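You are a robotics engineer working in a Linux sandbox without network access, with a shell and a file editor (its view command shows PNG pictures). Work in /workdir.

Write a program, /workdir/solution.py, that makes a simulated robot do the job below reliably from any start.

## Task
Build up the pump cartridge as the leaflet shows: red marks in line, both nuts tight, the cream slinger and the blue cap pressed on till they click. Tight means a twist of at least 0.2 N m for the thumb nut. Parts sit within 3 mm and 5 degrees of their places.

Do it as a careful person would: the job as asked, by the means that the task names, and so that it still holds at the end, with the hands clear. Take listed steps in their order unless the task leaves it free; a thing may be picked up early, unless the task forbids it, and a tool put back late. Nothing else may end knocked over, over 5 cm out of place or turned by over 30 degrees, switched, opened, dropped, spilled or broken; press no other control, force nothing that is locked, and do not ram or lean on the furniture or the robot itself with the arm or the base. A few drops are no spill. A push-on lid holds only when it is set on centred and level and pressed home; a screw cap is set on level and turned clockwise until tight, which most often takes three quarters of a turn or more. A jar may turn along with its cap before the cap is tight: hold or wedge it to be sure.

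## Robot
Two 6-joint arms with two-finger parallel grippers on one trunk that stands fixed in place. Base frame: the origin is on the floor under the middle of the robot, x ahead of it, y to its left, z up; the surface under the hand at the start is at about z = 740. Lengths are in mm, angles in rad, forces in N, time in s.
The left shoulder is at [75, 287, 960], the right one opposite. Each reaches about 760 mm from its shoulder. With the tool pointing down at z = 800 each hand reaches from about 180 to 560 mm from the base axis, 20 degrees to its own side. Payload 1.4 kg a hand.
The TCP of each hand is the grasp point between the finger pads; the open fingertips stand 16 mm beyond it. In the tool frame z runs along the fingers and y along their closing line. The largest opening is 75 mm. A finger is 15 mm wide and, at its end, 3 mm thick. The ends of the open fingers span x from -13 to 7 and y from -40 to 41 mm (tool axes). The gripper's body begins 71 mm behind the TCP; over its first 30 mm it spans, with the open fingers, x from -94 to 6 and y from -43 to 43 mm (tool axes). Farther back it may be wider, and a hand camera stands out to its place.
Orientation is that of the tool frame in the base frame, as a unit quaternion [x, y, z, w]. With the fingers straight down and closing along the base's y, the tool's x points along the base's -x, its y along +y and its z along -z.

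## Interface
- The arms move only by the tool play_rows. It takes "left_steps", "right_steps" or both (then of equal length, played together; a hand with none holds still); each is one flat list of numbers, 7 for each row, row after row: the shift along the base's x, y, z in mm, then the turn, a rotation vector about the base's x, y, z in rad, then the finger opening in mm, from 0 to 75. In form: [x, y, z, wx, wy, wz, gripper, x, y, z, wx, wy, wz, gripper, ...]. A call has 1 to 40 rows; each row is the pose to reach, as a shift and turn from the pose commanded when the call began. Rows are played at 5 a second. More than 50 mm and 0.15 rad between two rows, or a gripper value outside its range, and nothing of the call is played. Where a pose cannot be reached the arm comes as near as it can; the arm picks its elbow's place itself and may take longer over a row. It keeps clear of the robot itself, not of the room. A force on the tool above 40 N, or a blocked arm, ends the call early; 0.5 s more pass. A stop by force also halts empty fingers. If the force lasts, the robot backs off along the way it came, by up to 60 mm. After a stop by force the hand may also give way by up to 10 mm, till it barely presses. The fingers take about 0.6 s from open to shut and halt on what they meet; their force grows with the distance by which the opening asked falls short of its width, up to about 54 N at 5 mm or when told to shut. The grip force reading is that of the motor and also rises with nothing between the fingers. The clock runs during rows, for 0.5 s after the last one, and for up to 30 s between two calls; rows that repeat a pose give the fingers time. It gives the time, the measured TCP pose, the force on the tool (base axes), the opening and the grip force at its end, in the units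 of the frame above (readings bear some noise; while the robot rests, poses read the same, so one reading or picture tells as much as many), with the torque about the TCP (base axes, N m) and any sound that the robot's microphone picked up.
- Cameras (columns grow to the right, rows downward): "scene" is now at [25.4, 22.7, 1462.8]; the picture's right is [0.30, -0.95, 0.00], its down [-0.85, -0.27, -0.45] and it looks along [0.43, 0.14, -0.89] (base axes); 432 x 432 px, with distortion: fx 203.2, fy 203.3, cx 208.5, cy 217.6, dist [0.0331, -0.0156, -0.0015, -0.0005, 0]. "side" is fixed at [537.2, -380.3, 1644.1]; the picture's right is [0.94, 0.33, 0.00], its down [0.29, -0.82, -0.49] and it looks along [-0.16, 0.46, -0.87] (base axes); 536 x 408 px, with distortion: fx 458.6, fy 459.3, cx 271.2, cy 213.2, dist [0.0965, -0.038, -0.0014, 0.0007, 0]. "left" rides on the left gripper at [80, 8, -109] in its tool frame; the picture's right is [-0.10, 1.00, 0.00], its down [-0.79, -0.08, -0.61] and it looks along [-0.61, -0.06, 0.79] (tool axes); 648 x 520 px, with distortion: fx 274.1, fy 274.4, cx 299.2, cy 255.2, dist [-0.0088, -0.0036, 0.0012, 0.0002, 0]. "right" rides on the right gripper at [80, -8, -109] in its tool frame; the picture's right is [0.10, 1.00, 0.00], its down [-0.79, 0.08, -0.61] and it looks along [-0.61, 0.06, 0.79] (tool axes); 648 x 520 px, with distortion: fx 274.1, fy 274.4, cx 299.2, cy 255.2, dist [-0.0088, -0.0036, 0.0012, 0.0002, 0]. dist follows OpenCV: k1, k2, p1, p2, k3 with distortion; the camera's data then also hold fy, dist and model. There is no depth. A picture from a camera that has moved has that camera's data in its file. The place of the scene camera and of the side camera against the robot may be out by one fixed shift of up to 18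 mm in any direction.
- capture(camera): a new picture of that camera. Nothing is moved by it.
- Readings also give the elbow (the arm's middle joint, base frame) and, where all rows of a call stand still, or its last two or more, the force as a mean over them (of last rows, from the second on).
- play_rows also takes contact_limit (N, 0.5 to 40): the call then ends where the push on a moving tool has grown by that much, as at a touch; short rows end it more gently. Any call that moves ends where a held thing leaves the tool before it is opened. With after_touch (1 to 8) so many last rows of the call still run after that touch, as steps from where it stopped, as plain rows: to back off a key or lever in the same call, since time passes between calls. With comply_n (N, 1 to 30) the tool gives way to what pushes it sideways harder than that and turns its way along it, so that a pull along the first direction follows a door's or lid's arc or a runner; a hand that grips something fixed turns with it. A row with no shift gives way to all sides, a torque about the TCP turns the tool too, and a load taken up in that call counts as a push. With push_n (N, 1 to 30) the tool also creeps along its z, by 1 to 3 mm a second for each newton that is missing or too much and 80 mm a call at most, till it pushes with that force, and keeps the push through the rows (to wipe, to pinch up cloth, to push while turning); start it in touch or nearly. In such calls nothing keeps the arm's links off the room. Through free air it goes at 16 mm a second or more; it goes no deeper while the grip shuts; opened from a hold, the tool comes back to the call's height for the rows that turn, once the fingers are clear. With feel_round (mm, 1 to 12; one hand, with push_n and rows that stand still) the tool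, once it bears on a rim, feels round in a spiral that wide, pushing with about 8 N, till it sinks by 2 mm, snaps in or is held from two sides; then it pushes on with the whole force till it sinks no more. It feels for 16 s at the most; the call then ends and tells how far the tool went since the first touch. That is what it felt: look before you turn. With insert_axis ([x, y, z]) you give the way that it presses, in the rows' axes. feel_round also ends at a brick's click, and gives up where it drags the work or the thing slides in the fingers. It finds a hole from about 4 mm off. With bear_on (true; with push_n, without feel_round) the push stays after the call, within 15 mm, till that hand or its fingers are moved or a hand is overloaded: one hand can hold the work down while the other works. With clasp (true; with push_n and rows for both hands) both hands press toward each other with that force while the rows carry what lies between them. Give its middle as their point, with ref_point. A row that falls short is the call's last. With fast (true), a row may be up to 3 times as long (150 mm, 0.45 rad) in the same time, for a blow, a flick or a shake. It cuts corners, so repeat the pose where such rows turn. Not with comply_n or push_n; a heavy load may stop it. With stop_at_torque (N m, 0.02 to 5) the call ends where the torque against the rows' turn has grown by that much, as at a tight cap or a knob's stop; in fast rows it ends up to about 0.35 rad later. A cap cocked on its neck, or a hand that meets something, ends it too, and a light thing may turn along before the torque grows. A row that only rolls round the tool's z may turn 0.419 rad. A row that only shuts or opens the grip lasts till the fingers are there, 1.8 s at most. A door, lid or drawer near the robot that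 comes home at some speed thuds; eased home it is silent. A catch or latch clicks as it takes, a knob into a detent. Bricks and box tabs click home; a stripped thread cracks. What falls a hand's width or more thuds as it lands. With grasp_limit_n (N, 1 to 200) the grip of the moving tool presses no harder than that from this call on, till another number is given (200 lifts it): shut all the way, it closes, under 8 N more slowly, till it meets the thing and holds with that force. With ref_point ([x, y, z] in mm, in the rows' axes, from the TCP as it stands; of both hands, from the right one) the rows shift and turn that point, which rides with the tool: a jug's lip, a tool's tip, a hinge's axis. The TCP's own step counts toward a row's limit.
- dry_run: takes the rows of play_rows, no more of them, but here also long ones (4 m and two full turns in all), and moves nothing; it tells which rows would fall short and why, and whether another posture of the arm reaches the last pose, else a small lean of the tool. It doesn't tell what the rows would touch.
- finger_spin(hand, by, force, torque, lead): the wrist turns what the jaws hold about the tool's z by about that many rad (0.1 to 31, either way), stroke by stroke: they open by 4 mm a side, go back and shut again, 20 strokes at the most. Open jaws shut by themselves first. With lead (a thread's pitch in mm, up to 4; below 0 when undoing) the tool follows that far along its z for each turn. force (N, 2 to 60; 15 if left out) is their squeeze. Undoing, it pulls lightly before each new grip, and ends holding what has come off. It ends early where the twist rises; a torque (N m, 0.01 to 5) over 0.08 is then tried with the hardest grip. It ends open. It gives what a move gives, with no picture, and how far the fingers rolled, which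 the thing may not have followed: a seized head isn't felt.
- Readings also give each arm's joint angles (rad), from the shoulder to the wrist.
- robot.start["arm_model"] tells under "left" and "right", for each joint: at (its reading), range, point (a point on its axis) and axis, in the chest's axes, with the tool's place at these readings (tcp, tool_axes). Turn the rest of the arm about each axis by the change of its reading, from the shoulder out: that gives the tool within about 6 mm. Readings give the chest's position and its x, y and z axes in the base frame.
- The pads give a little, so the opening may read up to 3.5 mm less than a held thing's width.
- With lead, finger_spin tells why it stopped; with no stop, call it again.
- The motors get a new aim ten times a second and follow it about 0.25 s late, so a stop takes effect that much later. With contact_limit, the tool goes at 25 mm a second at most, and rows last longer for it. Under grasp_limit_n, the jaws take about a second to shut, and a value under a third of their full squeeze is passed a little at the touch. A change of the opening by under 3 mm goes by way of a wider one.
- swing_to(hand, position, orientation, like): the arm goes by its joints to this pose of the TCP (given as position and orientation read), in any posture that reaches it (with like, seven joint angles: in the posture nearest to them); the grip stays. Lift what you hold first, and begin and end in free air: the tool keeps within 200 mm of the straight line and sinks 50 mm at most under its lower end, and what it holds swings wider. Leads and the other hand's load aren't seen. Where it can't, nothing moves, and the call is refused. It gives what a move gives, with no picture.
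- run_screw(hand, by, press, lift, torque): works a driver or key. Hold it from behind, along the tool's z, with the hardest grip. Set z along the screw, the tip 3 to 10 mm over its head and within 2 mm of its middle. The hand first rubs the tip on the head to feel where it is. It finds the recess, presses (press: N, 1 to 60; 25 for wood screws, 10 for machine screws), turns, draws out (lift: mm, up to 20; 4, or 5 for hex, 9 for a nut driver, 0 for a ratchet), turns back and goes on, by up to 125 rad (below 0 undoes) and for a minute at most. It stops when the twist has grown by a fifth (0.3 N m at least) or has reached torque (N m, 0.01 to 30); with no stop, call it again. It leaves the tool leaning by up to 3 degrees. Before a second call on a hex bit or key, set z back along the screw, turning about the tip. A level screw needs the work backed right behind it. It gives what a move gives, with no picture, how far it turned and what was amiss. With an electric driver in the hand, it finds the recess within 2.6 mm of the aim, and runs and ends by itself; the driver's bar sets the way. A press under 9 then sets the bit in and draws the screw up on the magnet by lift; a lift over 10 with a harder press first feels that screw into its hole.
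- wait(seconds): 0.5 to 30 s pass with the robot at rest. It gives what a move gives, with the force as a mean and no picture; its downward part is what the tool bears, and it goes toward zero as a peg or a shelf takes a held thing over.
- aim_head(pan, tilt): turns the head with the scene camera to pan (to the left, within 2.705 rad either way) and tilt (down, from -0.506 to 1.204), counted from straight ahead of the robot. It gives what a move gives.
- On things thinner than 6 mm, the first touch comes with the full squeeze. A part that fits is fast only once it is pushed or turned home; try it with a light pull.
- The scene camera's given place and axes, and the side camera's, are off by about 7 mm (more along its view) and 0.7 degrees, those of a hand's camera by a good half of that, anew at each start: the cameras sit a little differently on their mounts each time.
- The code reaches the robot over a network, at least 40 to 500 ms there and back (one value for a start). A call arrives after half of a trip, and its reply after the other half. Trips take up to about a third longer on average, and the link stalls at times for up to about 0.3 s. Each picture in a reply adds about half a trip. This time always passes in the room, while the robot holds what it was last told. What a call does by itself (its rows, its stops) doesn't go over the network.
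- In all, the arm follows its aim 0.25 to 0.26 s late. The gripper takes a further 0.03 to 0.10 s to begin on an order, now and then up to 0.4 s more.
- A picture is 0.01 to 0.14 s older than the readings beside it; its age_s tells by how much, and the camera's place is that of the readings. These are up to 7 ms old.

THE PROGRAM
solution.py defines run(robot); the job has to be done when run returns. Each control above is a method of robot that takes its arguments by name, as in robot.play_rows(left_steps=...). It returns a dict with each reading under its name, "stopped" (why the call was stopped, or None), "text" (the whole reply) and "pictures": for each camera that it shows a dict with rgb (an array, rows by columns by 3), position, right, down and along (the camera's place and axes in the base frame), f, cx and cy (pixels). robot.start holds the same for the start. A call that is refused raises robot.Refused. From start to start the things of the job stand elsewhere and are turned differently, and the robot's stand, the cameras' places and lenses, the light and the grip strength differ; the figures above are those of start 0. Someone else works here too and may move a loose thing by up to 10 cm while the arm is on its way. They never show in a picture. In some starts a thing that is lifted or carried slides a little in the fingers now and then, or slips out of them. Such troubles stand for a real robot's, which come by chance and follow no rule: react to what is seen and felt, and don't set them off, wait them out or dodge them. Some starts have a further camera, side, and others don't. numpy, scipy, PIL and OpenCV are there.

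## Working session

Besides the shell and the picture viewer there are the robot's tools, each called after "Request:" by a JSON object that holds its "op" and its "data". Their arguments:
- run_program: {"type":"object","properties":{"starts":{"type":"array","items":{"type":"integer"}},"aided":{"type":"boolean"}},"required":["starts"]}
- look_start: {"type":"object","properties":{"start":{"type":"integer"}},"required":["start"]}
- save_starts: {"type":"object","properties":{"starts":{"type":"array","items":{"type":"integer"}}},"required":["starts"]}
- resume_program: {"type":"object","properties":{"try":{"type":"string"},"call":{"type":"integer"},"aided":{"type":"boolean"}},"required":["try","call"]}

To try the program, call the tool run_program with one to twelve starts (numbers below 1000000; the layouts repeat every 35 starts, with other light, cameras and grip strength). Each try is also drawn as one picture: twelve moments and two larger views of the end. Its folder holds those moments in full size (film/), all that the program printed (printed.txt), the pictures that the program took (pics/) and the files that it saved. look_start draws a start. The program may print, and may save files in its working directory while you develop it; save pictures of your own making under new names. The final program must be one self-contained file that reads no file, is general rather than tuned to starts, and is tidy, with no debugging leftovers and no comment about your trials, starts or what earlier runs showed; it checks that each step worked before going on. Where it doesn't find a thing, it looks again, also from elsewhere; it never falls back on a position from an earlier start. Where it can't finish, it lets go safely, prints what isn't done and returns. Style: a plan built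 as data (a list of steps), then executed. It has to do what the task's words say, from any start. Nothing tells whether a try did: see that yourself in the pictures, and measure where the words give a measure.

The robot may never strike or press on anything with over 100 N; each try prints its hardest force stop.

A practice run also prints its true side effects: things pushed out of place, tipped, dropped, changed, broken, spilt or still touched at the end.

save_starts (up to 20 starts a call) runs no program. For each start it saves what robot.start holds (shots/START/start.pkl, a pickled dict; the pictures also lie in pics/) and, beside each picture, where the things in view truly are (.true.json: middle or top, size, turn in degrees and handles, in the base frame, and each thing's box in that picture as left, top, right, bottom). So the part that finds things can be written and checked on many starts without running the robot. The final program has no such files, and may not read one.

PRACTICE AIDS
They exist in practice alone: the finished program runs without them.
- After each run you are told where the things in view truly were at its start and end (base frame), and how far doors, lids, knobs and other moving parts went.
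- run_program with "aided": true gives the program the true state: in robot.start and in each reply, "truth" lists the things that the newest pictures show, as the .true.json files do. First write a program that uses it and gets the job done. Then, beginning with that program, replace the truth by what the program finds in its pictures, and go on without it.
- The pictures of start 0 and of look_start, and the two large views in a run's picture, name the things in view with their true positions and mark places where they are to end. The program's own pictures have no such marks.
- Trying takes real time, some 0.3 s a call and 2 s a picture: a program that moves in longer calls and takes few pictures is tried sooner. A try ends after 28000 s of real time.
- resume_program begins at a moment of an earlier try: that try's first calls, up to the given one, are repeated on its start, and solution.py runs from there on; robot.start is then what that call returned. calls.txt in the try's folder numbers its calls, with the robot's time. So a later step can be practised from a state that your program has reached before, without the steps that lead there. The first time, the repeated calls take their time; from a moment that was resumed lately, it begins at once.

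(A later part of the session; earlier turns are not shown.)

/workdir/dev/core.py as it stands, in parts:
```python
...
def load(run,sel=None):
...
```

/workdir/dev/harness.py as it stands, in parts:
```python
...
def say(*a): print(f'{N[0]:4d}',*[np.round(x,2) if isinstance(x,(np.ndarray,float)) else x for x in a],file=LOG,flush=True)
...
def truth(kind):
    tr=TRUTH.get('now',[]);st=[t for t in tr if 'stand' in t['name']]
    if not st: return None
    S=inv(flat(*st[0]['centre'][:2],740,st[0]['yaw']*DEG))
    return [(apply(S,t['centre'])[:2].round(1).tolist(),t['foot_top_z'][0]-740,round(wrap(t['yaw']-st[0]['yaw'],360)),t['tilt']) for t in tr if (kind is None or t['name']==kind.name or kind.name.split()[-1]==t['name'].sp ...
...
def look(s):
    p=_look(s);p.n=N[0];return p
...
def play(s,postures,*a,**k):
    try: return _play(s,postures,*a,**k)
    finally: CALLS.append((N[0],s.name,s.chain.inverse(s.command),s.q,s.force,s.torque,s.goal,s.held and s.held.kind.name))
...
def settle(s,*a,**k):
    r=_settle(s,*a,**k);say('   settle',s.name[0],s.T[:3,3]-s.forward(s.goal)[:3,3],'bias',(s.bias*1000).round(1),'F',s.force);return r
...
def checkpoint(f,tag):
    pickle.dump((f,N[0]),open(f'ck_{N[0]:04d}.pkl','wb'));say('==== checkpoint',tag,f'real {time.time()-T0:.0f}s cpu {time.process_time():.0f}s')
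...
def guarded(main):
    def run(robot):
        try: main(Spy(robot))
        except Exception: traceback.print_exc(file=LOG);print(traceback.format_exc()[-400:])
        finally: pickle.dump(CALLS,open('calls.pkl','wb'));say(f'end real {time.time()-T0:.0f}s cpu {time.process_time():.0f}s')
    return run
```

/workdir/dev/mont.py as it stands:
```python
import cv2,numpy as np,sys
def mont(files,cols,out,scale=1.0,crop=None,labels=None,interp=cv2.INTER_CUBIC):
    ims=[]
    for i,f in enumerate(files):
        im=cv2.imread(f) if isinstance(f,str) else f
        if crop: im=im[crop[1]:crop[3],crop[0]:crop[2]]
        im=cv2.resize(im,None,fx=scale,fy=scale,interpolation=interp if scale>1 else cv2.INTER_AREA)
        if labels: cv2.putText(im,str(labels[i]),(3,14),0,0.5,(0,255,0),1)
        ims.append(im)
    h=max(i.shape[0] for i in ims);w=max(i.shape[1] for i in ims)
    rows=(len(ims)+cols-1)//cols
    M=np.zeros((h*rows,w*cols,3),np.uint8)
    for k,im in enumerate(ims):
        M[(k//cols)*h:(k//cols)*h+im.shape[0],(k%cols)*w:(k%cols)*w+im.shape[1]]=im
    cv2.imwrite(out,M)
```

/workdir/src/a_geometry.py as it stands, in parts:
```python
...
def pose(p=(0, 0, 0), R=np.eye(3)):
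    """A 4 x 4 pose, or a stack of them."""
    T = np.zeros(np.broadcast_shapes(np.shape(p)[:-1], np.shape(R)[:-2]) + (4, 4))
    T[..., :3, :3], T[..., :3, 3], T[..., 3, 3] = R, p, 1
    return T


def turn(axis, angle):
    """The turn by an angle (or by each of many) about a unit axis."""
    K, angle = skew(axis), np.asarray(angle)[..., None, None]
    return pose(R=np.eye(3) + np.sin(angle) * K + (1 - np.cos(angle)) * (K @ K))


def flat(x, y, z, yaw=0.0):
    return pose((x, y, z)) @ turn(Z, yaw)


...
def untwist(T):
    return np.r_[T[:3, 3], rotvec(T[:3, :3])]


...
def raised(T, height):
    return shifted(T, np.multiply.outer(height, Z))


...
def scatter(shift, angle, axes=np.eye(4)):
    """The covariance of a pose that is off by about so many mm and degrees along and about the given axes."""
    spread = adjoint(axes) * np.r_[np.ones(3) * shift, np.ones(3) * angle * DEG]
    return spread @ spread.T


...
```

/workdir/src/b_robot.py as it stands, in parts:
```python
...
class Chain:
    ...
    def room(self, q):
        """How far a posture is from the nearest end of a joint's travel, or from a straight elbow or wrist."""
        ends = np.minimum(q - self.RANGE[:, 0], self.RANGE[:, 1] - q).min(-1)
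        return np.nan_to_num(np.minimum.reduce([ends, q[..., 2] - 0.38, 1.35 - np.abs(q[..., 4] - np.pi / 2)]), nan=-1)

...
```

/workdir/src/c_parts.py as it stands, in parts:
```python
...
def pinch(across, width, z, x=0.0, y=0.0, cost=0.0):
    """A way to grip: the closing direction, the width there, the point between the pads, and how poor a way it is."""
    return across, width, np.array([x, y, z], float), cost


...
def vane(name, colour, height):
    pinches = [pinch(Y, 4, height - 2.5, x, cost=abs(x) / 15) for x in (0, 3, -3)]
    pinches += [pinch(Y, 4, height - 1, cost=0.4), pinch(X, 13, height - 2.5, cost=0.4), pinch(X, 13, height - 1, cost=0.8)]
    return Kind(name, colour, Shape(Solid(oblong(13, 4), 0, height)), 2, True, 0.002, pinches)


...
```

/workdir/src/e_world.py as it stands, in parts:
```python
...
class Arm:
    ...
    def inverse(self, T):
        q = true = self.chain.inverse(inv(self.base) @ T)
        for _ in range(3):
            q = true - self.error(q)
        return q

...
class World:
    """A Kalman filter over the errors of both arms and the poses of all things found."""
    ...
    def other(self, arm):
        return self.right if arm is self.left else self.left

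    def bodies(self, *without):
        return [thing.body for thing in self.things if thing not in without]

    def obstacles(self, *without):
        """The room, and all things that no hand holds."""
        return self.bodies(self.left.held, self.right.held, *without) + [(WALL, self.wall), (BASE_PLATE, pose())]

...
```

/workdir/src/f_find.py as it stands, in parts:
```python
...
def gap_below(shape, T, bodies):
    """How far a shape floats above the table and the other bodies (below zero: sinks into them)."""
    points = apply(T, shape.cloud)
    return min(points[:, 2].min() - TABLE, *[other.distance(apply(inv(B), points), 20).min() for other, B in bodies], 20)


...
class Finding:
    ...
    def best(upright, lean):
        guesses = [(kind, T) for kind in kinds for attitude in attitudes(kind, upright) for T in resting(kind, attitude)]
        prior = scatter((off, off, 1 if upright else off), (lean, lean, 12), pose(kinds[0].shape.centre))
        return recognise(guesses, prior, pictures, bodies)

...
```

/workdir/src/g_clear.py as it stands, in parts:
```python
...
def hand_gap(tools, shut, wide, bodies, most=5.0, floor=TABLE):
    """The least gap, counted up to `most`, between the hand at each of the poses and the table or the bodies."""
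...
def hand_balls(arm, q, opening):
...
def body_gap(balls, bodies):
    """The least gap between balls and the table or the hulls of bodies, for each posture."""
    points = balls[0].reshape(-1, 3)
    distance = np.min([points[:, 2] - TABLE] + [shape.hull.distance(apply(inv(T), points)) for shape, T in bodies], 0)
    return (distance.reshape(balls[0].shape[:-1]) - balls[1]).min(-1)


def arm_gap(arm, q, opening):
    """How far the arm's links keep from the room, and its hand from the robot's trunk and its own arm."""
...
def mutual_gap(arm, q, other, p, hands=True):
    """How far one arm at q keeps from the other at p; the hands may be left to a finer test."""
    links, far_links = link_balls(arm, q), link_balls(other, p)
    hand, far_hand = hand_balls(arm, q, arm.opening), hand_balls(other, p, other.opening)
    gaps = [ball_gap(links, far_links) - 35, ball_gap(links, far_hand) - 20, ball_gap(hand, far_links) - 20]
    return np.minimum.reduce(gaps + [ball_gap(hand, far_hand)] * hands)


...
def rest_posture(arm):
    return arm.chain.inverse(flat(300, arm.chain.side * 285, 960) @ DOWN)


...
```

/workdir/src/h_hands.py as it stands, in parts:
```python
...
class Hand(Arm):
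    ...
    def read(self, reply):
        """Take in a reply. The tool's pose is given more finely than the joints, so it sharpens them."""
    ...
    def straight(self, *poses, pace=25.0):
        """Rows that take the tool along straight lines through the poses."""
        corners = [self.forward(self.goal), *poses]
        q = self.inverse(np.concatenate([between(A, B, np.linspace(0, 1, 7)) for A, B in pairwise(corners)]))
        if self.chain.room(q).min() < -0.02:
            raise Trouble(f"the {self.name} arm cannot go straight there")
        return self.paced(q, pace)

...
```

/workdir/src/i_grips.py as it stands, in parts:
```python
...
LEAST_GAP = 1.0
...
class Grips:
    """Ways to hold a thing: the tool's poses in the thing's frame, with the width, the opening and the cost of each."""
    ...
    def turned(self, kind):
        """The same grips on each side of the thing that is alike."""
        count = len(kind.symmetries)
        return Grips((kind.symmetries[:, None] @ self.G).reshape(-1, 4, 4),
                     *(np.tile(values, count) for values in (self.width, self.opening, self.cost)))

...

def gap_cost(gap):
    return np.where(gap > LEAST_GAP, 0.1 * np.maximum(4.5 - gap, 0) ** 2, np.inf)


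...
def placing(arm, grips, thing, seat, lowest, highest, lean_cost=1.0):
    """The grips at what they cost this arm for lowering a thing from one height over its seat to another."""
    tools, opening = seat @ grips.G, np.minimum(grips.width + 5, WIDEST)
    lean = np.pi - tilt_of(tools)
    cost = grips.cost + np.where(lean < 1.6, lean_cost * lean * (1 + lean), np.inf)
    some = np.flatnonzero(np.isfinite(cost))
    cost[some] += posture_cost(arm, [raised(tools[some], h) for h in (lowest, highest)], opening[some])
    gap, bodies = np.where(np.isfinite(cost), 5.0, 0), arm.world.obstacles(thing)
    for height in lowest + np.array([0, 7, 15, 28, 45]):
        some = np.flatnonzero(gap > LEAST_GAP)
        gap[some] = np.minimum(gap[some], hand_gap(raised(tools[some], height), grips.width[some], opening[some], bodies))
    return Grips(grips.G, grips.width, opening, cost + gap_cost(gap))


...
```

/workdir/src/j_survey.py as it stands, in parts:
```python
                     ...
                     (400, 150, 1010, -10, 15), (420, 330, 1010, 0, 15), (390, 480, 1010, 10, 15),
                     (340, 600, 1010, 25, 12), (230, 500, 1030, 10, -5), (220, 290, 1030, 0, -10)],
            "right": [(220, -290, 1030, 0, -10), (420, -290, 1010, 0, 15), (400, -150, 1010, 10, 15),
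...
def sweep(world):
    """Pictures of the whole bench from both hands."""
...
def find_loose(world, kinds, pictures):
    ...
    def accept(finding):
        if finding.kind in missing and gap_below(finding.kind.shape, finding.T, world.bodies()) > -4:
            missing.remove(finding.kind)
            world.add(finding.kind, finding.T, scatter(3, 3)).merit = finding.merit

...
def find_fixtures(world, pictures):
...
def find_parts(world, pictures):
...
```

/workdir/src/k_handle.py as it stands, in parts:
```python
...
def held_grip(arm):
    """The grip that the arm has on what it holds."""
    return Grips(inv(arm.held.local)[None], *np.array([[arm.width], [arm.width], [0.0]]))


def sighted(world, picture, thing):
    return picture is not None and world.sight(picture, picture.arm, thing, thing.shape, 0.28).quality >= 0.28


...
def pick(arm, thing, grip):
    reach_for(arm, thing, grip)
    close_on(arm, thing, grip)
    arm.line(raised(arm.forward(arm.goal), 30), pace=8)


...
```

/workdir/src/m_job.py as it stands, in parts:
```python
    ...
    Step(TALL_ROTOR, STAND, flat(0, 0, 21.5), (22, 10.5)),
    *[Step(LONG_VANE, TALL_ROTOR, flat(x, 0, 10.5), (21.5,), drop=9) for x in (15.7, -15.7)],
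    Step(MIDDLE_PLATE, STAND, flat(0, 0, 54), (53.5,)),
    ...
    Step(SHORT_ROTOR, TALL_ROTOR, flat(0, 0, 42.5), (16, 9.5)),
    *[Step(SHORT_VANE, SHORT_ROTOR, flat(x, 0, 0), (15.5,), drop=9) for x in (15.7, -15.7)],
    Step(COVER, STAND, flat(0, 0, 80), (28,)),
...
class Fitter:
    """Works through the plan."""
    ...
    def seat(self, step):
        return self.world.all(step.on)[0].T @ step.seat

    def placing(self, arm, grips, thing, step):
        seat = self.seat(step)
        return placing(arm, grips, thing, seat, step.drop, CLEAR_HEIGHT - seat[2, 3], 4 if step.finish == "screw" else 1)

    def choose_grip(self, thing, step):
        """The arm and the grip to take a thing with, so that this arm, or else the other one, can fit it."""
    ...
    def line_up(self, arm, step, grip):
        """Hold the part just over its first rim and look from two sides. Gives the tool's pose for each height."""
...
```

```bash
cd /workdir; cat dev/core.py dev/harness.py dev/t21.py
```

```text
"""dev: loads the src modules into one namespace"""
import os;os.environ['OPENBLAS_NUM_THREADS']='1'
import glob,pickle,sys,time
for _f in sorted(glob.glob('/workdir/src/[a-y]_*.py')): exec(compile(open(_f).read(),_f,'exec'))
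np.set_printoptions(suppress=True,linewidth=200,precision=2)
from mont import mont
def load(run,sel=None):
    import lib1
    L=pickle.load(open(f'/workdir/runs/{run}/log.pkl','rb'));out=[]
    for n,_,m in L:
        if n=='snap' and m['cam'] in lib1.K and (sel is None or sel(m)):
            p=Picture(dict(m,rgb=cv2.imread(f'/workdir/runs/{run}/'+m['file'])[...,::-1]));p.h=m['cam'];p.name=m['file'];p.truth=m['truth']
            p.state={h:(lib1.K[h].qmeas(m['state'],h),m['state'][h+'_opening']) for h in lib1.K};out.append(p)
    np.set_printoptions(suppress=True,linewidth=200,precision=2)
    return out
def goto(w,p):
    for a in w.arms: a.moved(*p.state[a.name])
    a=getattr(w,p.h);w.place(p,a);return a
def draw(p,bodies,scale=2,centre=None,box=None,flip=True,gamma=.8,dots=True):
    c0=np.zeros(2,int);sz=p.size
    if centre is not None:
        sz=np.array([box,box]);c0=np.clip(p.pixels(np.array(centre,float))-box/2,0,p.size-box).astype(int)
    im=(255*(p.rgb[c0[1]:c0[1]+sz[1],c0[0]:c0[0]+sz[0],::-1]/255)**gamma).astype('uint8')
    im=cv2.resize(im,None,fx=scale,fy=scale,interpolation=cv2.INTER_CUBIC)
    for k,(s,T) in enumerate(bodies):
        v=View(p,apply(T,s.centre),s.radius,[b for j,b in enumerate(bodies) if j!=k]);o=v.outline(s,T)
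        for u in (o[0]+v.corner-c0+.5)*scale-.5: cv2.circle(im,tuple(int(a) for a in np.round(u)),0 if scale<5 else 1,[(0,255,0),(255,255,0),(255,0,255)][k%3],-1)
    return im[::-1,::-1].copy() if flip else im
def ortho(P,z,xr,yr,s=1.,best=False):
    G=np.stack(np.meshgrid(np.arange(xr[1],xr[0],-s),np.arange(yr[1],yr[0],-s),[z],indexing='ij'),-1)[:,:,0];S=0;W=1e-20
    for p in P:
        u=p.pixels(G);m=cv2.dilate(p.cover(p.grippers),np.ones((15,15)))
        w=p.shows(u)*(sample(m,u)==0)*(300/norm(G-p.T[:3,3],axis=-1))**(6 if not best else 30);S=S+sample(p.rgb,u,cv2.INTER_CUBIC)*w[...,None];W=W+w
    return (S/W[...,None]).astype('uint8')[...,::-1].copy()
from scipy.spatial import cKDTree
def shapefit(items,make,th,prior,iters=4,play=1.,sd=3.,reach=4,name=''):
    """items: list of [pictures,T,bodies]"""
    th=np.array(th,float);n=len(th);th0=th.copy()
    for it in range(iters):
        H=np.eye(n)/np.array(sd)**2;g=H@(th0-th);Q=[];R=[]
        for item in items:
            P,T=item[:2];mk=(lambda t:make(t,*item[3:]));m0=mk(th);ms=[mk(th+.05*e) for e in np.eye(n)]
            V=[View(p,apply(T,m0.centre),m0.radius+10,item[2]) for p in P]
            f=align(m0,T,prior,V,reach if it<2 else 2,play);item[1]=T=f.T;Q.append(f.quality);rows=[]
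            if f.quality<.3: continue
            for k,v in enumerate(V):
                px,nn,ln,gr,mo=v.outline(m0,T)
                if len(px)<5: continue
                wd=(reach/2.5 if it<2 else .8);pl,st=v.steps(px,nn,reach);tr=st/(1+(pl/wd)**2)**2;b=np.arange(len(px)),tr.argmax(1);o=px+nn*pl[b][:,None]
                def res(m):
                    a=v.outline(m,T);d,i=cKDTree(np.c_[a[0],a[3]*100,a[1]*8]).query(np.c_[px,gr*100,nn*8]);return ((px-a[0][i])*unit(a[1][i]+nn)).sum(1)
                A=np.array([-res(m)/.05 for m in ms]).T;w=tr[b]*np.minimum(ln/3,1)*(np.abs(A).max(1)<5)/.16
                S=np.zeros((len(px),2*len(V)));S[:,2*k:2*k+2]=nn;rows.append((A,np.c_[mo,S],w,pl[b]))
            A,Jm,w,r=map(np.concatenate,zip(*rows));K=np.diag(np.r_[np.zeros(6),np.full(2*len(V),play**-2)]);K[:6,:6]=np.linalg.inv(prior)
            Hp=np.linalg.inv(Jm.T@(Jm*w[:,None])+K);C=A.T@(Jm*w[:,None])
            H+=A.T@(A*w[:,None])-C@Hp@C.T;g+=A.T@(w*r)-C@Hp@(Jm.T@(w*r))
        th=th+np.linalg.solve(H,g)*1.2
    print(name,th.round(2),'sd',np.sqrt(np.diag(np.linalg.inv(H))).round(2),'q',np.mean(Q).round(2),np.min(Q).round(2),len(Q))
    return th
import copyreg
KINDS={k.name:k for k in list(globals().values()) if isinstance(k,Kind)}
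def _kind(n): return KINDS[n]
def _shape(n): return KINDS[n].shape
def _solids(s): return Shape(*s)
copyreg.pickle(Kind,lambda k:(_kind,(k.name,)))
copyreg.pickle(Shape,lambda s:next(((_shape,(k.name,)) for k in KINDS.values() if k.shape is s),None) or (gripper,(round(2*(s.solids[0].high[:,1].min()+.1),1),)))
"""dev: logging wrapper round the real program"""
exec(open('/workdir/dev/core.py').read().replace("from mont import","sys.path.insert(0,'/workdir/dev')\nfrom mont import"))
import traceback
LOG=open('log.txt','a');T0=time.time();N=[0];TRUTH={};CALLS=[]
def say(*a): print(f'{N[0]:4d}',*[np.round(x,2) if isinstance(x,(np.ndarray,float)) else x for x in a],file=LOG,flush=True)
class Spy:
    def __init__(s,r): s.r=r;s.start=r.start;s.Refused=r.Refused
    def __reduce__(s): return (int,())
    def __getattr__(s,name):
        def f(**kw):
            r=getattr(s.r,name)(**kw);N[0]+=1
            ex=[l for l in r['text'].split('\n') if not l.startswith(('left_','right_','time','chest','head','stops so'))and 'allow' not in l]
            if name!='capture' and (ex or r['stopped']): say('!!',name,r['stopped'],ex)
            if r.get('truth') and name=='capture': TRUTH['now']=r['truth']
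            return r
        return f
def truth(kind):
    tr=TRUTH.get('now',[]);st=[t for t in tr if 'stand' in t['name']]
    if not st: return None
    S=inv(flat(*st[0]['centre'][:2],740,st[0]['yaw']*DEG))
    return [(apply(S,t['centre'])[:2].round(1).tolist(),t['foot_top_z'][0]-740,round(wrap(t['yaw']-st[0]['yaw'],360)),t['tilt']) for t in tr if (kind is None or t['name']==kind.name or kind.name.split()[-1]==t['name'].split()[-1] and kind in (WASHER,VALVE,CAP,SLINGER)) and norm(apply(S,t['centre'])[:2])<70]
os.makedirs('d',exist_ok=True)
_look=Hand.look
def look(s):
    p=_look(s);p.n=N[0];return p
Hand.look=look
_sight=World.sight
def sight(s,picture,arm,frame,shape,least=.45):
    before=inv(arm.camera.T)@frame.T;f=_sight(s,picture,arm,frame,shape,least)
    if s.bench is not None:
        name=frame.kind.name if isinstance(frame,Thing) else 'fingers';c=apply(f.T,shape.centre)
        say('   see',arm.name[0],name,f'q={f.quality:.2f} n={f.seen:.0f} d={picture.distance(c):.0f}',(untwist(inv(before)@inv(arm.camera.T)@frame.T)/np.repeat([1,DEG],3)).round(1))
        pickle.dump((picture.T,picture.focal,picture.middle,picture.distortion,picture.rgb,[(t.kind.name,t.T) for t in s.things],[(a.opening,a.T) for a in s.arms],name,apply(frame.T,shape.centre)),open(f'd/{picture.n:04d}.pkl','wb'))
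    return f
World.sight=sight
_play=Hand.play
def play(s,postures,*a,**k):
    try: return _play(s,postures,*a,**k)
    finally: CALLS.append((N[0],s.name,s.chain.inverse(s.command),s.q,s.force,s.torque,s.goal,s.held and s.held.kind.name))
Hand.play=play
_settle=Hand.settle
def settle(s,*a,**k):
    r=_settle(s,*a,**k);say('   settle',s.name[0],s.T[:3,3]-s.forward(s.goal)[:3,3],'bias',(s.bias*1000).round(1),'F',s.force);return r
Hand.settle=settle
def trace(name,fmt=lambda a,r:''):
    owner,_,attr=name.rpartition('.');g=getattr(globals()[owner],attr) if owner else globals()[attr]
    def f(*a,**k):
        t=time.process_time()
        try: r=g(*a,**k)
        except Trouble as e: say(name,'TROUBLE',e);raise
        say(name,fmt(a,r),f'[{time.process_time()-t:.1f}s]');return r
    setattr(globals()[owner],attr,f) if owner else globals().__setitem__(attr,f)
def lean(T): return round(180-tilt_of(T)/DEG)
trace('identify',lambda a,r:f'{a[1][:3,3]} {r.kind and r.kind.name} {r.merit:.2f} tilt {r.kind and round(tilt_of(r.T)/DEG)}')
trace('Fitter.choose_grip',lambda a,r:f'{a[1].kind.name} at {a[1].centre.round()} cost {r[0]:.2f} '+(f'{r[1].name} w={r[2].width} lean={lean(a[1].T@r[2].G)}' if r[1] else ''))
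trace('close_on',lambda a,r:f'{a[0].opening} of {a[2].width}')
for n in ('pass_on','set_down','sweep','close_looks'): trace(n)
def checkpoint(f,tag):
    pickle.dump((f,N[0]),open(f'ck_{N[0]:04d}.pkl','wb'));say('==== checkpoint',tag,f'real {time.time()-T0:.0f}s cpu {time.process_time():.0f}s')
def restore(robot,path):
    f,N[0]=pickle.load(open(path,'rb'));f.world.robot=robot;return f
def guarded(main):
    def run(robot):
        try: main(Spy(robot))
        except Exception: traceback.print_exc(file=LOG);print(traceback.format_exc()[-400:])
        finally: pickle.dump(CALLS,open('calls.pkl','wb'));say(f'end real {time.time()-T0:.0f}s cpu {time.process_time():.0f}s')
    return run
from core import *
for r in map(int,sys.argv[1:]):
    w,P=pickle.load(open(f'sv{r}.pkl','rb'));f=Fitter.__new__(Fitter);f.world=w
    for a in w.arms: a.q=a.goal=rest_posture(a);a.opening=30
    print(r,f.stand.T[:2,3].round(),[ (free_gap(a,a.q,30),a.chain.room(a.q)) for a in w.arms])
    for st in PLAN:
        ts=[t for t in w.all(st.kind) if not t.fitted]
        if not ts: continue
        t=ts[0];t0=time.time();c,a,g=f.choose_grip(t,st)
        print(t.kind.name,t.centre.round(),f'{c:.1f}',a and (a.name,g.width,g.opening,round(g.cost,1),round(180-tilt_of(t.T@g.G)/DEG)),f'{time.time()-t0:.1f}s')
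        t.reset(f.seat(st),scatter(1,1));t.fitted=True
```

View /workdir/start0/pics/000_scene.png

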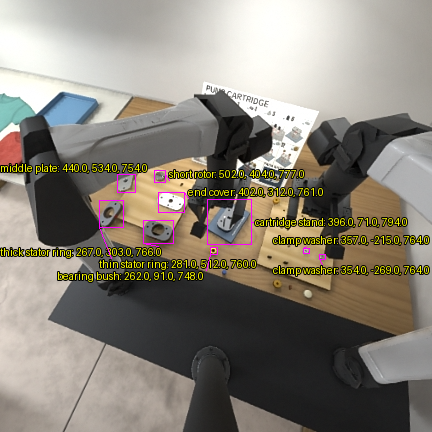

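```bash
cd /workdir; ls v | head -80; ls shots | head; python -c "
import json
t=json.load(open('shots/0/pics/'+[f for f in __import__('os').listdir('shots/0/pics') if 'scene' in f and 'true' in f][0]))
t=t if isinstance(t,list) else t.get('things',t)
for x in t: print({k:v for k,v in x.items() if k!='box'})
"
```

```text
a.png
b.png
side_0.png
side_a.png
side_b.png
0
1
10
11
12
13
14
15
16
17
{'name': 'cartridge stand', 'centre': [396.0, 71.0, 794.0], 'size': [150.0, 110.0, 108.0], 'yaw': -15.0, 'tilt': 0, 'foot_top_z': [740.0, 847.0]}
{'name': 'thick stator ring', 'centre': [267.0, 303.0, 766.0], 'size': [104.0, 60.0, 22.0], 'yaw': -92.0, 'tilt': 0, 'foot_top_z': [755.0, 777.0]}
{'name': 'middle plate', 'centre': [440.0, 534.0, 754.0], 'size': [104.0, 60.0, 10.0], 'yaw': 21.0, 'tilt': 13, 'foot_top_z': [738.0, 770.0]}
{'name': 'thin stator ring', 'centre': [281.0, 512.0, 760.0], 'size': [104.0, 60.0, 16.0], 'yaw': -12.0, 'tilt': 14, 'foot_top_z': [738.0, 782.0]}
{'name': 'end cover', 'centre': [402.0, 312.0, 761.0], 'size': [104.0, 60.0, 12.0], 'yaw': -94.0, 'tilt': 0, 'foot_top_z': [755.0, 767.0]}
{'name': 'tall rotor', 'centre': [585.0, 510.0, 766.0], 'size': [41.0, 42.0, 52.0], 'yaw': 71.0, 'tilt': 0, 'foot_top_z': [740.0, 792.0]}
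{'name': 'short rotor', 'centre': [502.0, 404.0, 777.0], 'size': [41.0, 42.0, 44.0], 'yaw': 86.0, 'tilt': 0, 'foot_top_z': [755.0, 799.0]}
{'name': 'long vane', 'centre': [298.0, -101.0, 760.0], 'size': [13.0, 4.0, 21.0], 'yaw': -93.0, 'tilt': 0, 'foot_top_z': [749.0, 770.0]}
{'name': 'short vane', 'centre': [619.0, -187.0, 748.0], 'size': [13.0, 4.0, 15.0], 'yaw': 14.0, 'tilt': 0, 'foot_top_z': [740.0, 755.0]}
{'name': 'dowel pin', 'centre': [363.0, -105.0, 759.0], 'size': [6.0, 6.0, 26.0], 'yaw': -93.0, 'tilt': 0, 'foot_top_z': [746.0, 772.0]}
{'name': 'clamp washer', 'centre': [357.0, -215.0, 764.0], 'size': [18.0, 18.0, 4.0], 'yaw': -93.0, 'tilt': 0, 'foot_top_z': [762.0, 766.0]}
{'name': 'long vane', 'centre': [295.0, -156.0, 760.0], 'size': [13.0, 4.0, 21.0], 'yaw': -93.0, 'tilt': 0, 'foot_top_z': [749.0, 770.0]}
{'name': 'short vane', 'centre': [224.0, -186.0, 748.0], 'size': [13.0, 4.0, 15.0], 'yaw': 10.0, 'tilt': 0, 'foot_top_z': [740.0, 755.0]}
{'name': 'dowel pin', 'centre': [360.0, -160.0, 759.0], 'size': [6.0, 6.0, 26.0], 'yaw': -93.0, 'tilt': 0, 'foot_top_z': [746.0, 772.0]}
{'name': 'clamp washer', 'centre': [354.0, -269.0, 764.0], 'size': [18.0, 18.0, 4.0], 'yaw': -93.0, 'tilt': 0, 'foot_top_z': [762.0, 766.0]}
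{'name': 'bearing bush', 'centre': [262.0, 91.0, 748.0], 'size': [24.0, 24.0, 17.0], 'yaw': 19.0, 'tilt': 0, 'foot_top_z': [740.0, 757.0]}
```

```bash
cd /workdir; python - <<'E'
import re
def sub(f,a,b):
    s=open(f).read();assert s.count(a)==1,(f,a,s.count(a));open(f,'w').write(s.replace(a,b))
open('dev/ed.py','w').write('''def sub(f,a,b):
    import glob
    f=glob.glob(f'/workdir/src/{f}_*.py')[0] if len(f)==1 else f
    s=open(f).read();assert s.count(a)==1,(f,a,s.count(a));open(f,'w').write(s.replace(a,b))
def swap(f,name,new):
    """replace a top-level def/class or a method by new text"""
    import glob,ast
    f=glob.glob(f'/workdir/src/{f}_*.py')[0];s=open(f).read();n=ast.parse(s)
    for p in name.split('.'): n,=[x for x in n.body if getattr(x,'name','')==p]
    L=s.split('\\n');a=min([n.lineno]+[d.lineno for d in n.decorator_list])
    open(f,'w').write('\\n'.join(L[:a-1]+(new.strip('\\n').split('\\n') if new else [])+L[n.end_lineno+(0 if new else 1 if '.' in name else 2):]))
''')
sub('src/c_parts.py','''    pinches = [pinch(Y, 4, height - 2.5, x, cost=abs(x) / 15) for x in (0, 3, -3)]
    pinches += [pinch(Y, 4, height - 1, cost=0.4), pinch(X, 13, height - 2.5, cost=0.4), pinch(X, 13, height - 1, cost=0.8)]
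''','''    pinches = [pinch(Y, 4, height - 1.5, x, cost=abs(x) / 15) for x in (0, 1.5, -1.5, 3.5, -3.5)]
    pinches += [pinch(X, 13, height - 1.5, cost=0.5)]
''')
sub('src/m_job.py','(21.5,), drop=9)','(21.5,), drop=15)')
sub('src/m_job.py','(15.5,), drop=9)','(15.5,), drop=10)')
sub('src/i_grips.py','''        some = np.flatnonzero(gap > LEAST_GAP)
        gap[some] = np.minimum(gap[some], hand_gap(raised(tools[some], height), grips.width[some], opening[some], bodies))
    return Grips(grips.G, grips.width, opening, cost + gap_cost(gap))''','''        some = np.flatnonzero(gap > 0)
        gap[some] = np.minimum(gap[some], hand_gap(raised(tools[some], height), grips.width[some], opening[some], bodies))
    return Grips(grips.G, grips.width, opening, cost + gap_cost(gap, 0))''')
sub('src/i_grips.py','''def gap_cost(gap):
    return np.where(gap > LEAST_GAP,''','''def gap_cost(gap, least=LEAST_GAP):
    return np.where(gap > least,''')
sub('src/j_survey.py','''        if finding.kind in missing and gap_below(finding.kind.shape, finding.T, world.bodies()) > -4:
            missing.remove(finding.kind)
            world.add(finding.kind, finding.T, scatter(3, 3)).merit = finding.merit''','''        gap = gap_below(finding.kind.shape, finding.T, world.bodies())
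        if finding.kind in missing and gap > -4:
            missing.remove(finding.kind)
            world.add(finding.kind, raised(finding.T, -min(gap, 3)), scatter(3, 3)).merit = finding.merit''')
E
cd dev; python t21.py 105 107
```

```text
105 [405.  71.] [(np.float64(66.1440765051884), np.float64(0.2981486845629333)), (np.float64(66.1440765051884), np.float64(0.2981486845629333))]
dowel pin [ 372. -105.  759.] 0.0 ('left', np.float64(6.0), np.float64(22.0), np.float64(0.0), 0) 1.3s
dowel pin [ 370. -160.  759.] 0.4 ('left', np.float64(6.0), np.float64(22.0), np.float64(0.1), 15) 1.2s
thick stator ring [270. 304. 760.] 4.2 ('left', np.float64(31.5), np.float64(47.5), np.float64(2.0), 7) 0.1s
tall rotor [589. 518. 765.] 1.0 ('left', np.float64(8.0), np.float64(24.0), np.float64(0.2), 30) 0.2s
long vane [ 308. -103.  759.] 1.5 ('left', np.float64(4.0), np.float64(20.0), np.float64(0.1), 23) 0.4s
long vane [ 304. -158.  759.] 1.2 ('left', np.float64(4.0), np.float64(20.0), np.float64(0.3), 15) 0.4s
middle plate [408. 319. 759.] 0.6 ('left', np.float64(60.0), np.float64(75.0), np.float64(0.3), 0) 0.1s
thin stator ring [282. 516. 758.] 0.1 ('left', np.float64(60.0), np.float64(75.0), np.float64(0.1), 14) 0.1s
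short rotor [507. 413. 775.] 0.0 ('left', np.float64(12.0), np.float64(28.0), np.float64(0.0), 0) 0.3s
short vane [ 232. -186.  747.] 5.8 ('right', np.float64(4.0), np.float64(20.0), np.float64(0.4), 23) 0.7s
short vane [ 629. -186.  747.] 2.7 ('right', np.float64(4.0), np.float64(20.0), np.float64(0.4), 30) 0.3s
end cover [444. 541. 749.] 9.7 ('left', np.float64(60.0), np.float64(67.0), np.float64(3.6), 34) 0.3s
washer [ 367. -216.  764.] 1.0 ('right', np.float64(18.0), np.float64(34.0), np.float64(0.0), 7) 2.0s
washer [ 364. -270.  764.] 0.3 ('right', np.float64(18.0), np.float64(34.0), np.float64(0.0), 1) 2.2s
thumb nut [ 229. -144.  748.] 1.3 ('left', np.float64(26.0), np.float64(42.0), np.float64(0.9), 1) 1.0s
thumb nut [540. -83. 763.] 0.6 ('right', np.float64(26.0), np.float64(42.0), np.float64(0.3), 0) 1.0s
bearing bush [270.  91. 748.] 0.4 ('left', np.float64(24.0), np.float64(40.0), np.float64(0.0), 0) 1.1s
slinger [ 230. -242.  745.] 1.7 ('right', np.float64(24.0), np.float64(40.0), np.float64(0.8), 16) 1.7s
blue cap [210.  31. 751.] 1.2 ('left', np.float64(14.0), np.float64(30.0), np.float64(0.4), 15) 0.8s
red valve [406. 172. 749.] 0.0 ('left', np.float64(14.0), np.float64(30.0), np.float64(0.0), 0) 0.9s
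107 [439. 157.] [(np.float64(66.1440765051884), np.float64(0.2981486845629333)), (np.float64(66.1440765051884), np.float64(0.2981486845629333))]
dowel pin [396. -37. 759.] 0.0 ('left', np.float64(6.0), np.float64(22.0), np.float64(0.0), 0) 1.4s
dowel pin [397. -91. 759.] 0.2 ('left', np.float64(6.0), np.float64(22.0), np.float64(0.0), 8) 1.2s
thick stator ring [599. 459. 750.] 22.7 ('left', np.float64(60.0), np.float64(75.0), np.float64(0.7), 22) 0.1s
tall rotor [509. 296. 764.] 0.2 ('left', np.float64(14.0), np.float64(30.0), np.float64(0.0), 6) 0.2s
long vane [333. -35. 759.] 1.2 ('left', np.float64(4.0), np.float64(20.0), np.float64(0.3), 15) 0.3s
long vane [332. -90. 759.] 1.4 ('left', np.float64(4.0), np.float64(20.0), np.float64(0.1), 23) 0.3s
middle plate [395. 419. 760.] 0.7 ('left', np.float64(60.0), np.float64(75.0), np.float64(0.3), 1) 0.1s
thin stator ring [300. 464. 762.] 4.2 ('left', np.float64(31.5), np.float64(47.5), np.float64(2.0), 8) 0.1s
short rotor [389. 295. 761.] 0.0 ('left', np.float64(12.0), np.float64(28.0), np.float64(0.0), 0) 0.3s
short vane [ 378. -258.  747.] 6.6 ('right', np.float64(13.0), np.float64(29.0), np.float64(0.5), 0) 0.7s
short vane [293.  68. 747.] 1.4 ('left', np.float64(4.0), np.float64(20.0), np.float64(0.0), 8) 0.3s
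end cover [410. 553. 760.] 22.2 ('left', np.float64(60.0), np.float64(75.0), np.float64(0.2), 1) 0.1s
washer [ 398. -145.  763.] 1.4 ('left', np.float64(18.0), np.float64(34.0), np.float64(0.2), 23) 1.9s
washer [ 396. -200.  763.] 2.3 ('right', np.float64(18.0), np.float64(34.0), np.float64(0.7), 30) 1.8s
thumb nut [ 560. -283.  747.] 4.6 ('right', np.float64(26.0), np.float64(42.0), np.float64(0.3), 38) 1.0s
thumb nut [488. -67. 763.] 2.3 ('left', np.float64(26.0), np.float64(42.0), np.float64(0.1), 22) 0.9s
bearing bush [ 279. -278.  747.] 2.9 ('right', np.float64(24.0), np.float64(40.0), np.float64(0.5), 30) 0.8s
slinger [599.  98. 745.] 2.1 ('left', np.float64(24.0), np.float64(40.0), np.float64(1.0), 30) 1.1s
blue cap [366.  42. 751.] 0.1 ('left', np.float64(14.0), np.float64(30.0), np.float64(0.0), 0) 0.7s
red valve [ 418. -334.  750.] 1.6 ('right', np.float64(14.0), np.float64(30.0), np.float64(0.2), 30) 0.4s
```

```bash
cd /workdir; cat > solution.py <<'E'
exec(open('/workdir/dev/harness.py').read())
def main(robot):
    f=Fitter(robot);w=f.world
    P=sweep(w);find_fixtures(w,P);find_parts(w,P)
    for t in w.things: say(t.kind.name,t.centre,t.merit)
    checkpoint(f,'survey')
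    st=PLAN[0];t=w.all(PIN)[0]
    c,a,g=f.choose_grip(t,st)
    pick(a,t,g)
    checkpoint(f,'picked')
    grips=f.placing(a,held_grip(a).turned(t.kind),t,st).best()
    tool=f.line_up(a,st,grips[0])
    say('rel',untwist(inv(f.seat(st))@t.T),truth(PIN))
    checkpoint(f,'lined')
    a.settle(a.straight(tool(15)))
    say('rel',untwist(inv(f.seat(st))@t.T))
    a.play([*a.straight(tool(6),pace=2),*(a.inverse(tool(6))+np.outer(SHAKE,FRICTION))])
    say('rel',untwist(inv(f.seat(st))@t.T),a.force)
    for arm in w.arms:
        p=arm.look();sighted(w,p,t);say(truth(PIN))
run=guarded(main)
E
```

```text
(no output)
```

Request:
{"op": "run_program", "data": {"starts": [0], "aided": true}}

```text
start 0: the program ran to its end; ended at 17 s after 13 calls; force stops 0; side effects: none; picture: runs/014_start0/film.png
truly, at the start (base frame, mm): cartridge stand middle [396.0, 71.0, 794.0], turned -15.0 degrees; thick stator ring middle [267.0, 303.0, 766.0], turned -92.0 degrees; middle plate middle [440.0, 534.0, 754.0], turned 21.0 degrees; thin stator ring middle [281.0, 512.0, 760.0], turned -12.0 degrees; end cover middle [402.0, 312.0, 761.0], turned -94.0 degrees; tall rotor middle [585.0, 510.0, 766.0], turned 71.0 degrees; short rotor middle [502.0, 404.0, 777.0], turned 86.0 degrees; long vane middle [298.0, -101.0, 760.0], turned -93.0 degrees; short vane middle [619.0, -187.0, 748.0], turned 14.0 degrees; dowel pin middle [363.0, -105.0, 759.0], turned -93.0 degrees; clamp washer middle [357.0, -215.0, 764.0], turned -93.0 degrees; long vane middle [295.0, -156.0, 760.0], turned -93.0 degrees; short vane middle [224.0, -186.0, 748.0], turned 10.0 degrees; dowel pin middle [360.0, -160.0, 759.0], turned -93.0 degrees; clamp washer middle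 [354.0, -269.0, 764.0], turned -93.0 degrees; bearing bush middle [262.0, 91.0, 748.0], turned 19.0 degrees
truly, at the end (base frame, mm): cartridge stand middle [396.0, 71.0, 794.0], turned -15.0 degrees; thick stator ring middle [267.0, 303.0, 766.0], turned -92.0 degrees; middle plate middle [440.0, 534.0, 754.0], turned 21.0 degrees; thin stator ring middle [281.0, 512.0, 760.0], turned -12.0 degrees; end cover middle [402.0, 312.0, 761.0], turned -94.0 degrees; tall rotor middle [585.0, 510.0, 766.0], turned 71.0 degrees; short rotor middle [502.0, 404.0, 777.0], turned 86.0 degrees; long vane middle [298.0, -101.0, 760.0], turned -93.0 degrees; short vane middle [619.0, -187.0, 748.0], turned 14.0 degrees; dowel pin middle [363.0, -105.0, 759.0], turned -93.0 degrees; clamp washer middle [357.0, -215.0, 764.0], turned -93.0 degrees; long vane middle [295.0, -156.0, 760.0], turned -93.0 degrees; short vane middle [224.0, -186.0, 748.0], turned 10.0 degrees; dowel pin middle [360.0, -160.0, 759.0], turned -93.0 degrees; clamp washer middle [354.0, -269.0, 764.0], turned -93.0 degrees; bearing bush middle [262.0, 91.0, 748.0], turned 19.0 degrees
, in sweep
    arm.travel(arm.chain.inverse(T), 2)
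    ~~~~~~~~~~^^^^^^^^^^^^^^^^^^^^^^^^^
  File "/workdir/src/h_hands.py", line 112, in travel
    self.play([*self.way_to(q, opening), q], opening)
                ~~~~~~~~~~~^^^^^^^^^^^^
  File "/workdir/src/h_hands.py", line 108, in way_to
    raise Trouble(f"the {self.name} arm has no free way")
<run_path>.Trouble: the left arm has no free way
```

```bash
cd /workdir; cat runs/014_start0/log.txt | head -20; cd dev; python - <<'E'
from core import *
w=World(None)
for arm in w.arms:
    w.other(arm).q=rest_posture(w.other(arm))
    for x, y, z, yaw, pitch in OUTLOOKS[arm.name]:
        T = flat(x, y, z, yaw * DEG) @ turn(Y, -pitch * DEG) @ DOWN @ pose(-arm.chain.mount[:3, 3]);q=arm.chain.inverse(T)
        print(arm.name,T[:3,3],arm.chain.room(q).round(2),arm_gap(arm,q,2).round(),mutual_gap(arm,q,w.other(arm),w.other(arm).q).round(),body_gap(hand_balls(arm,q,2),w.obstacles()).round())
E
```

```text
  13 sweep TROUBLE the left arm has no free way
Traceback (most recent call last):
  File "<string>", line 64, in run
  File "solution.py", line 4, in main
    P=sweep(w);find_fixtures(w,P);find_parts(w,P)
  File "<string>", line 49, in f
  File "/workdir/src/j_survey.py", line 23, in sweep
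    arm.travel(arm.chain.inverse(T), 2)
    ~~~~~~~~~~^^^^^^^^^^^^^^^^^^^^^^^^^
  File "/workdir/src/h_hands.py", line 112, in travel
    self.play([*self.way_to(q, opening), q], opening)
                ~~~~~~~~~~~^^^^^^^^^^^^
  File "/workdir/src/h_hands.py", line 108, in way_to
    raise Trouble(f"the {self.name} arm has no free way")
<run_path>.Trouble: the left arm has no free way
  13 end real 15s cpu 1s
left [297.84 118.85 898.39] 0.59 89.0 225.0 121.0
left [290.32  23.26 904.44] 0.27 58.0 128.0 118.0
left [429.87 -14.84 925.42] 0.3 67.0 129.0 161.0
left [502.53 124.   925.42] 0.38 67.0 283.0 162.0
left [525.49 322.2  925.42] 0.42 70.0 436.0 163.0
left [495.24 490.64 925.42] 0.38 68.0 506.0 162.0
left [434.76 635.58 920.01] -1.0 nan nan nan
left [300.48 504.51 914.44] 0.33 67.0 499.0 133.0
left [279.86 282.2  908.76] 0.36 54.0 408.0 114.0
right [ 279.86 -282.2   908.76] 0.36 54.0 408.0 89.0
right [ 525.49 -282.2   925.42] 0.43 65.0 414.0 89.0
right [ 502.53 -124.    925.42] 0.38 67.0 283.0 162.0
right [429.87  14.84 925.42] 0.3 67.0 129.0 161.0
right [290.32 -23.26 904.44] 0.27 58.0 128.0 118.0
right [ 297.84 -118.85  898.39] 0.59 89.0 225.0 121.0
```

```bash
cd /workdir/dev; python - <<'E'
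from ed import *
sub('j','(340, 600, 1010, 25, 12)','(335, 590, 1010, 32, 14)')
from core import *
w=World(None);arm=w.left
x, y, z, yaw, pitch=OUTLOOKS['left'][6]
T = flat(x, y, z, yaw * DEG) @ turn(Y, -pitch * DEG) @ DOWN @ pose(-arm.chain.mount[:3, 3]);q=arm.chain.inverse(T);print(arm.chain.room(q),q)
E
```

```text
0.20227876034332049 [-0.74  0.98  0.59  1.33  1.53 -0.18]
```

Request:
{"op": "run_program", "data": {"starts": [0], "aided": true}}

```text
start 0: the program ran to its end; ended at 253 s after 99 calls; force stops 0; side effects: none; picture: runs/015_start0/film.png
truly, at the start (base frame, mm): cartridge stand middle [396.0, 71.0, 794.0], turned -15.0 degrees; thick stator ring middle [267.0, 303.0, 766.0], turned -92.0 degrees; middle plate middle [440.0, 534.0, 754.0], turned 21.0 degrees; thin stator ring middle [281.0, 512.0, 760.0], turned -12.0 degrees; end cover middle [402.0, 312.0, 761.0], turned -94.0 degrees; tall rotor middle [585.0, 510.0, 766.0], turned 71.0 degrees; short rotor middle [502.0, 404.0, 777.0], turned 86.0 degrees; long vane middle [298.0, -101.0, 760.0], turned -93.0 degrees; short vane middle [619.0, -187.0, 748.0], turned 14.0 degrees; dowel pin middle [363.0, -105.0, 759.0], turned -93.0 degrees; clamp washer middle [357.0, -215.0, 764.0], turned -93.0 degrees; long vane middle [295.0, -156.0, 760.0], turned -93.0 degrees; short vane middle [224.0, -186.0, 748.0], turned 10.0 degrees; dowel pin middle [360.0, -160.0, 759.0], turned -93.0 degrees; clamp washer middle [354.0, -269.0, 764.0], turned -93.0 degrees; bearing bush middle [262.0, 91.0, 748.0], turned 19.0 degrees
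truly, at the end (base frame, mm): cartridge stand middle [396.0, 71.0, 794.0], turned -15.0 degrees; thick stator ring middle [267.0, 303.0, 766.0], turned -92.0 degrees; middle plate middle [440.0, 534.0, 754.0], turned 21.0 degrees; thin stator ring middle [281.0, 512.0, 760.0], turned -12.0 degrees; end cover middle [402.0, 312.0, 761.0], turned -94.0 degrees; tall rotor middle [585.0, 510.0, 766.0], turned 71.0 degrees; short rotor middle [502.0, 404.0, 777.0], turned 86.0 degrees; long vane middle [298.0, -101.0, 760.0], turned -93.0 degrees; short vane middle [619.0, -187.0, 748.0], turned 14.0 degrees; clamp washer middle [357.0, -215.0, 764.0], turned -93.0 degrees; long vane middle [295.0, -156.0, 760.0], turned -93.0 degrees; short vane middle [224.0, -186.0, 748.0], turned 10.0 degrees; clamp washer middle [354.0, -269.0, 764.0], turned -93.0 degrees; bearing bush middle [262.0, 91.0, 748.0], turned 19.0 degrees; exhaust valve middle [396.0, 171.0, 750.0], turned -142.0 degrees; thumb nut middle [529.0, -83.0, 764.0], turned -27.0 degrees
Traceback (most recent call last):
  File "<string>", line 64, in run
  File "solution.py", line 6, in main
    checkpoint(f,'survey')
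    ~~~~~~~~~~^^^^^^^^^^^^
  File "<string>", line 59, in checkpoint
_pickle.PicklingError: Can't pickle <class '<run_path>.Fitter'>: import of module '<run_path>' failed
```

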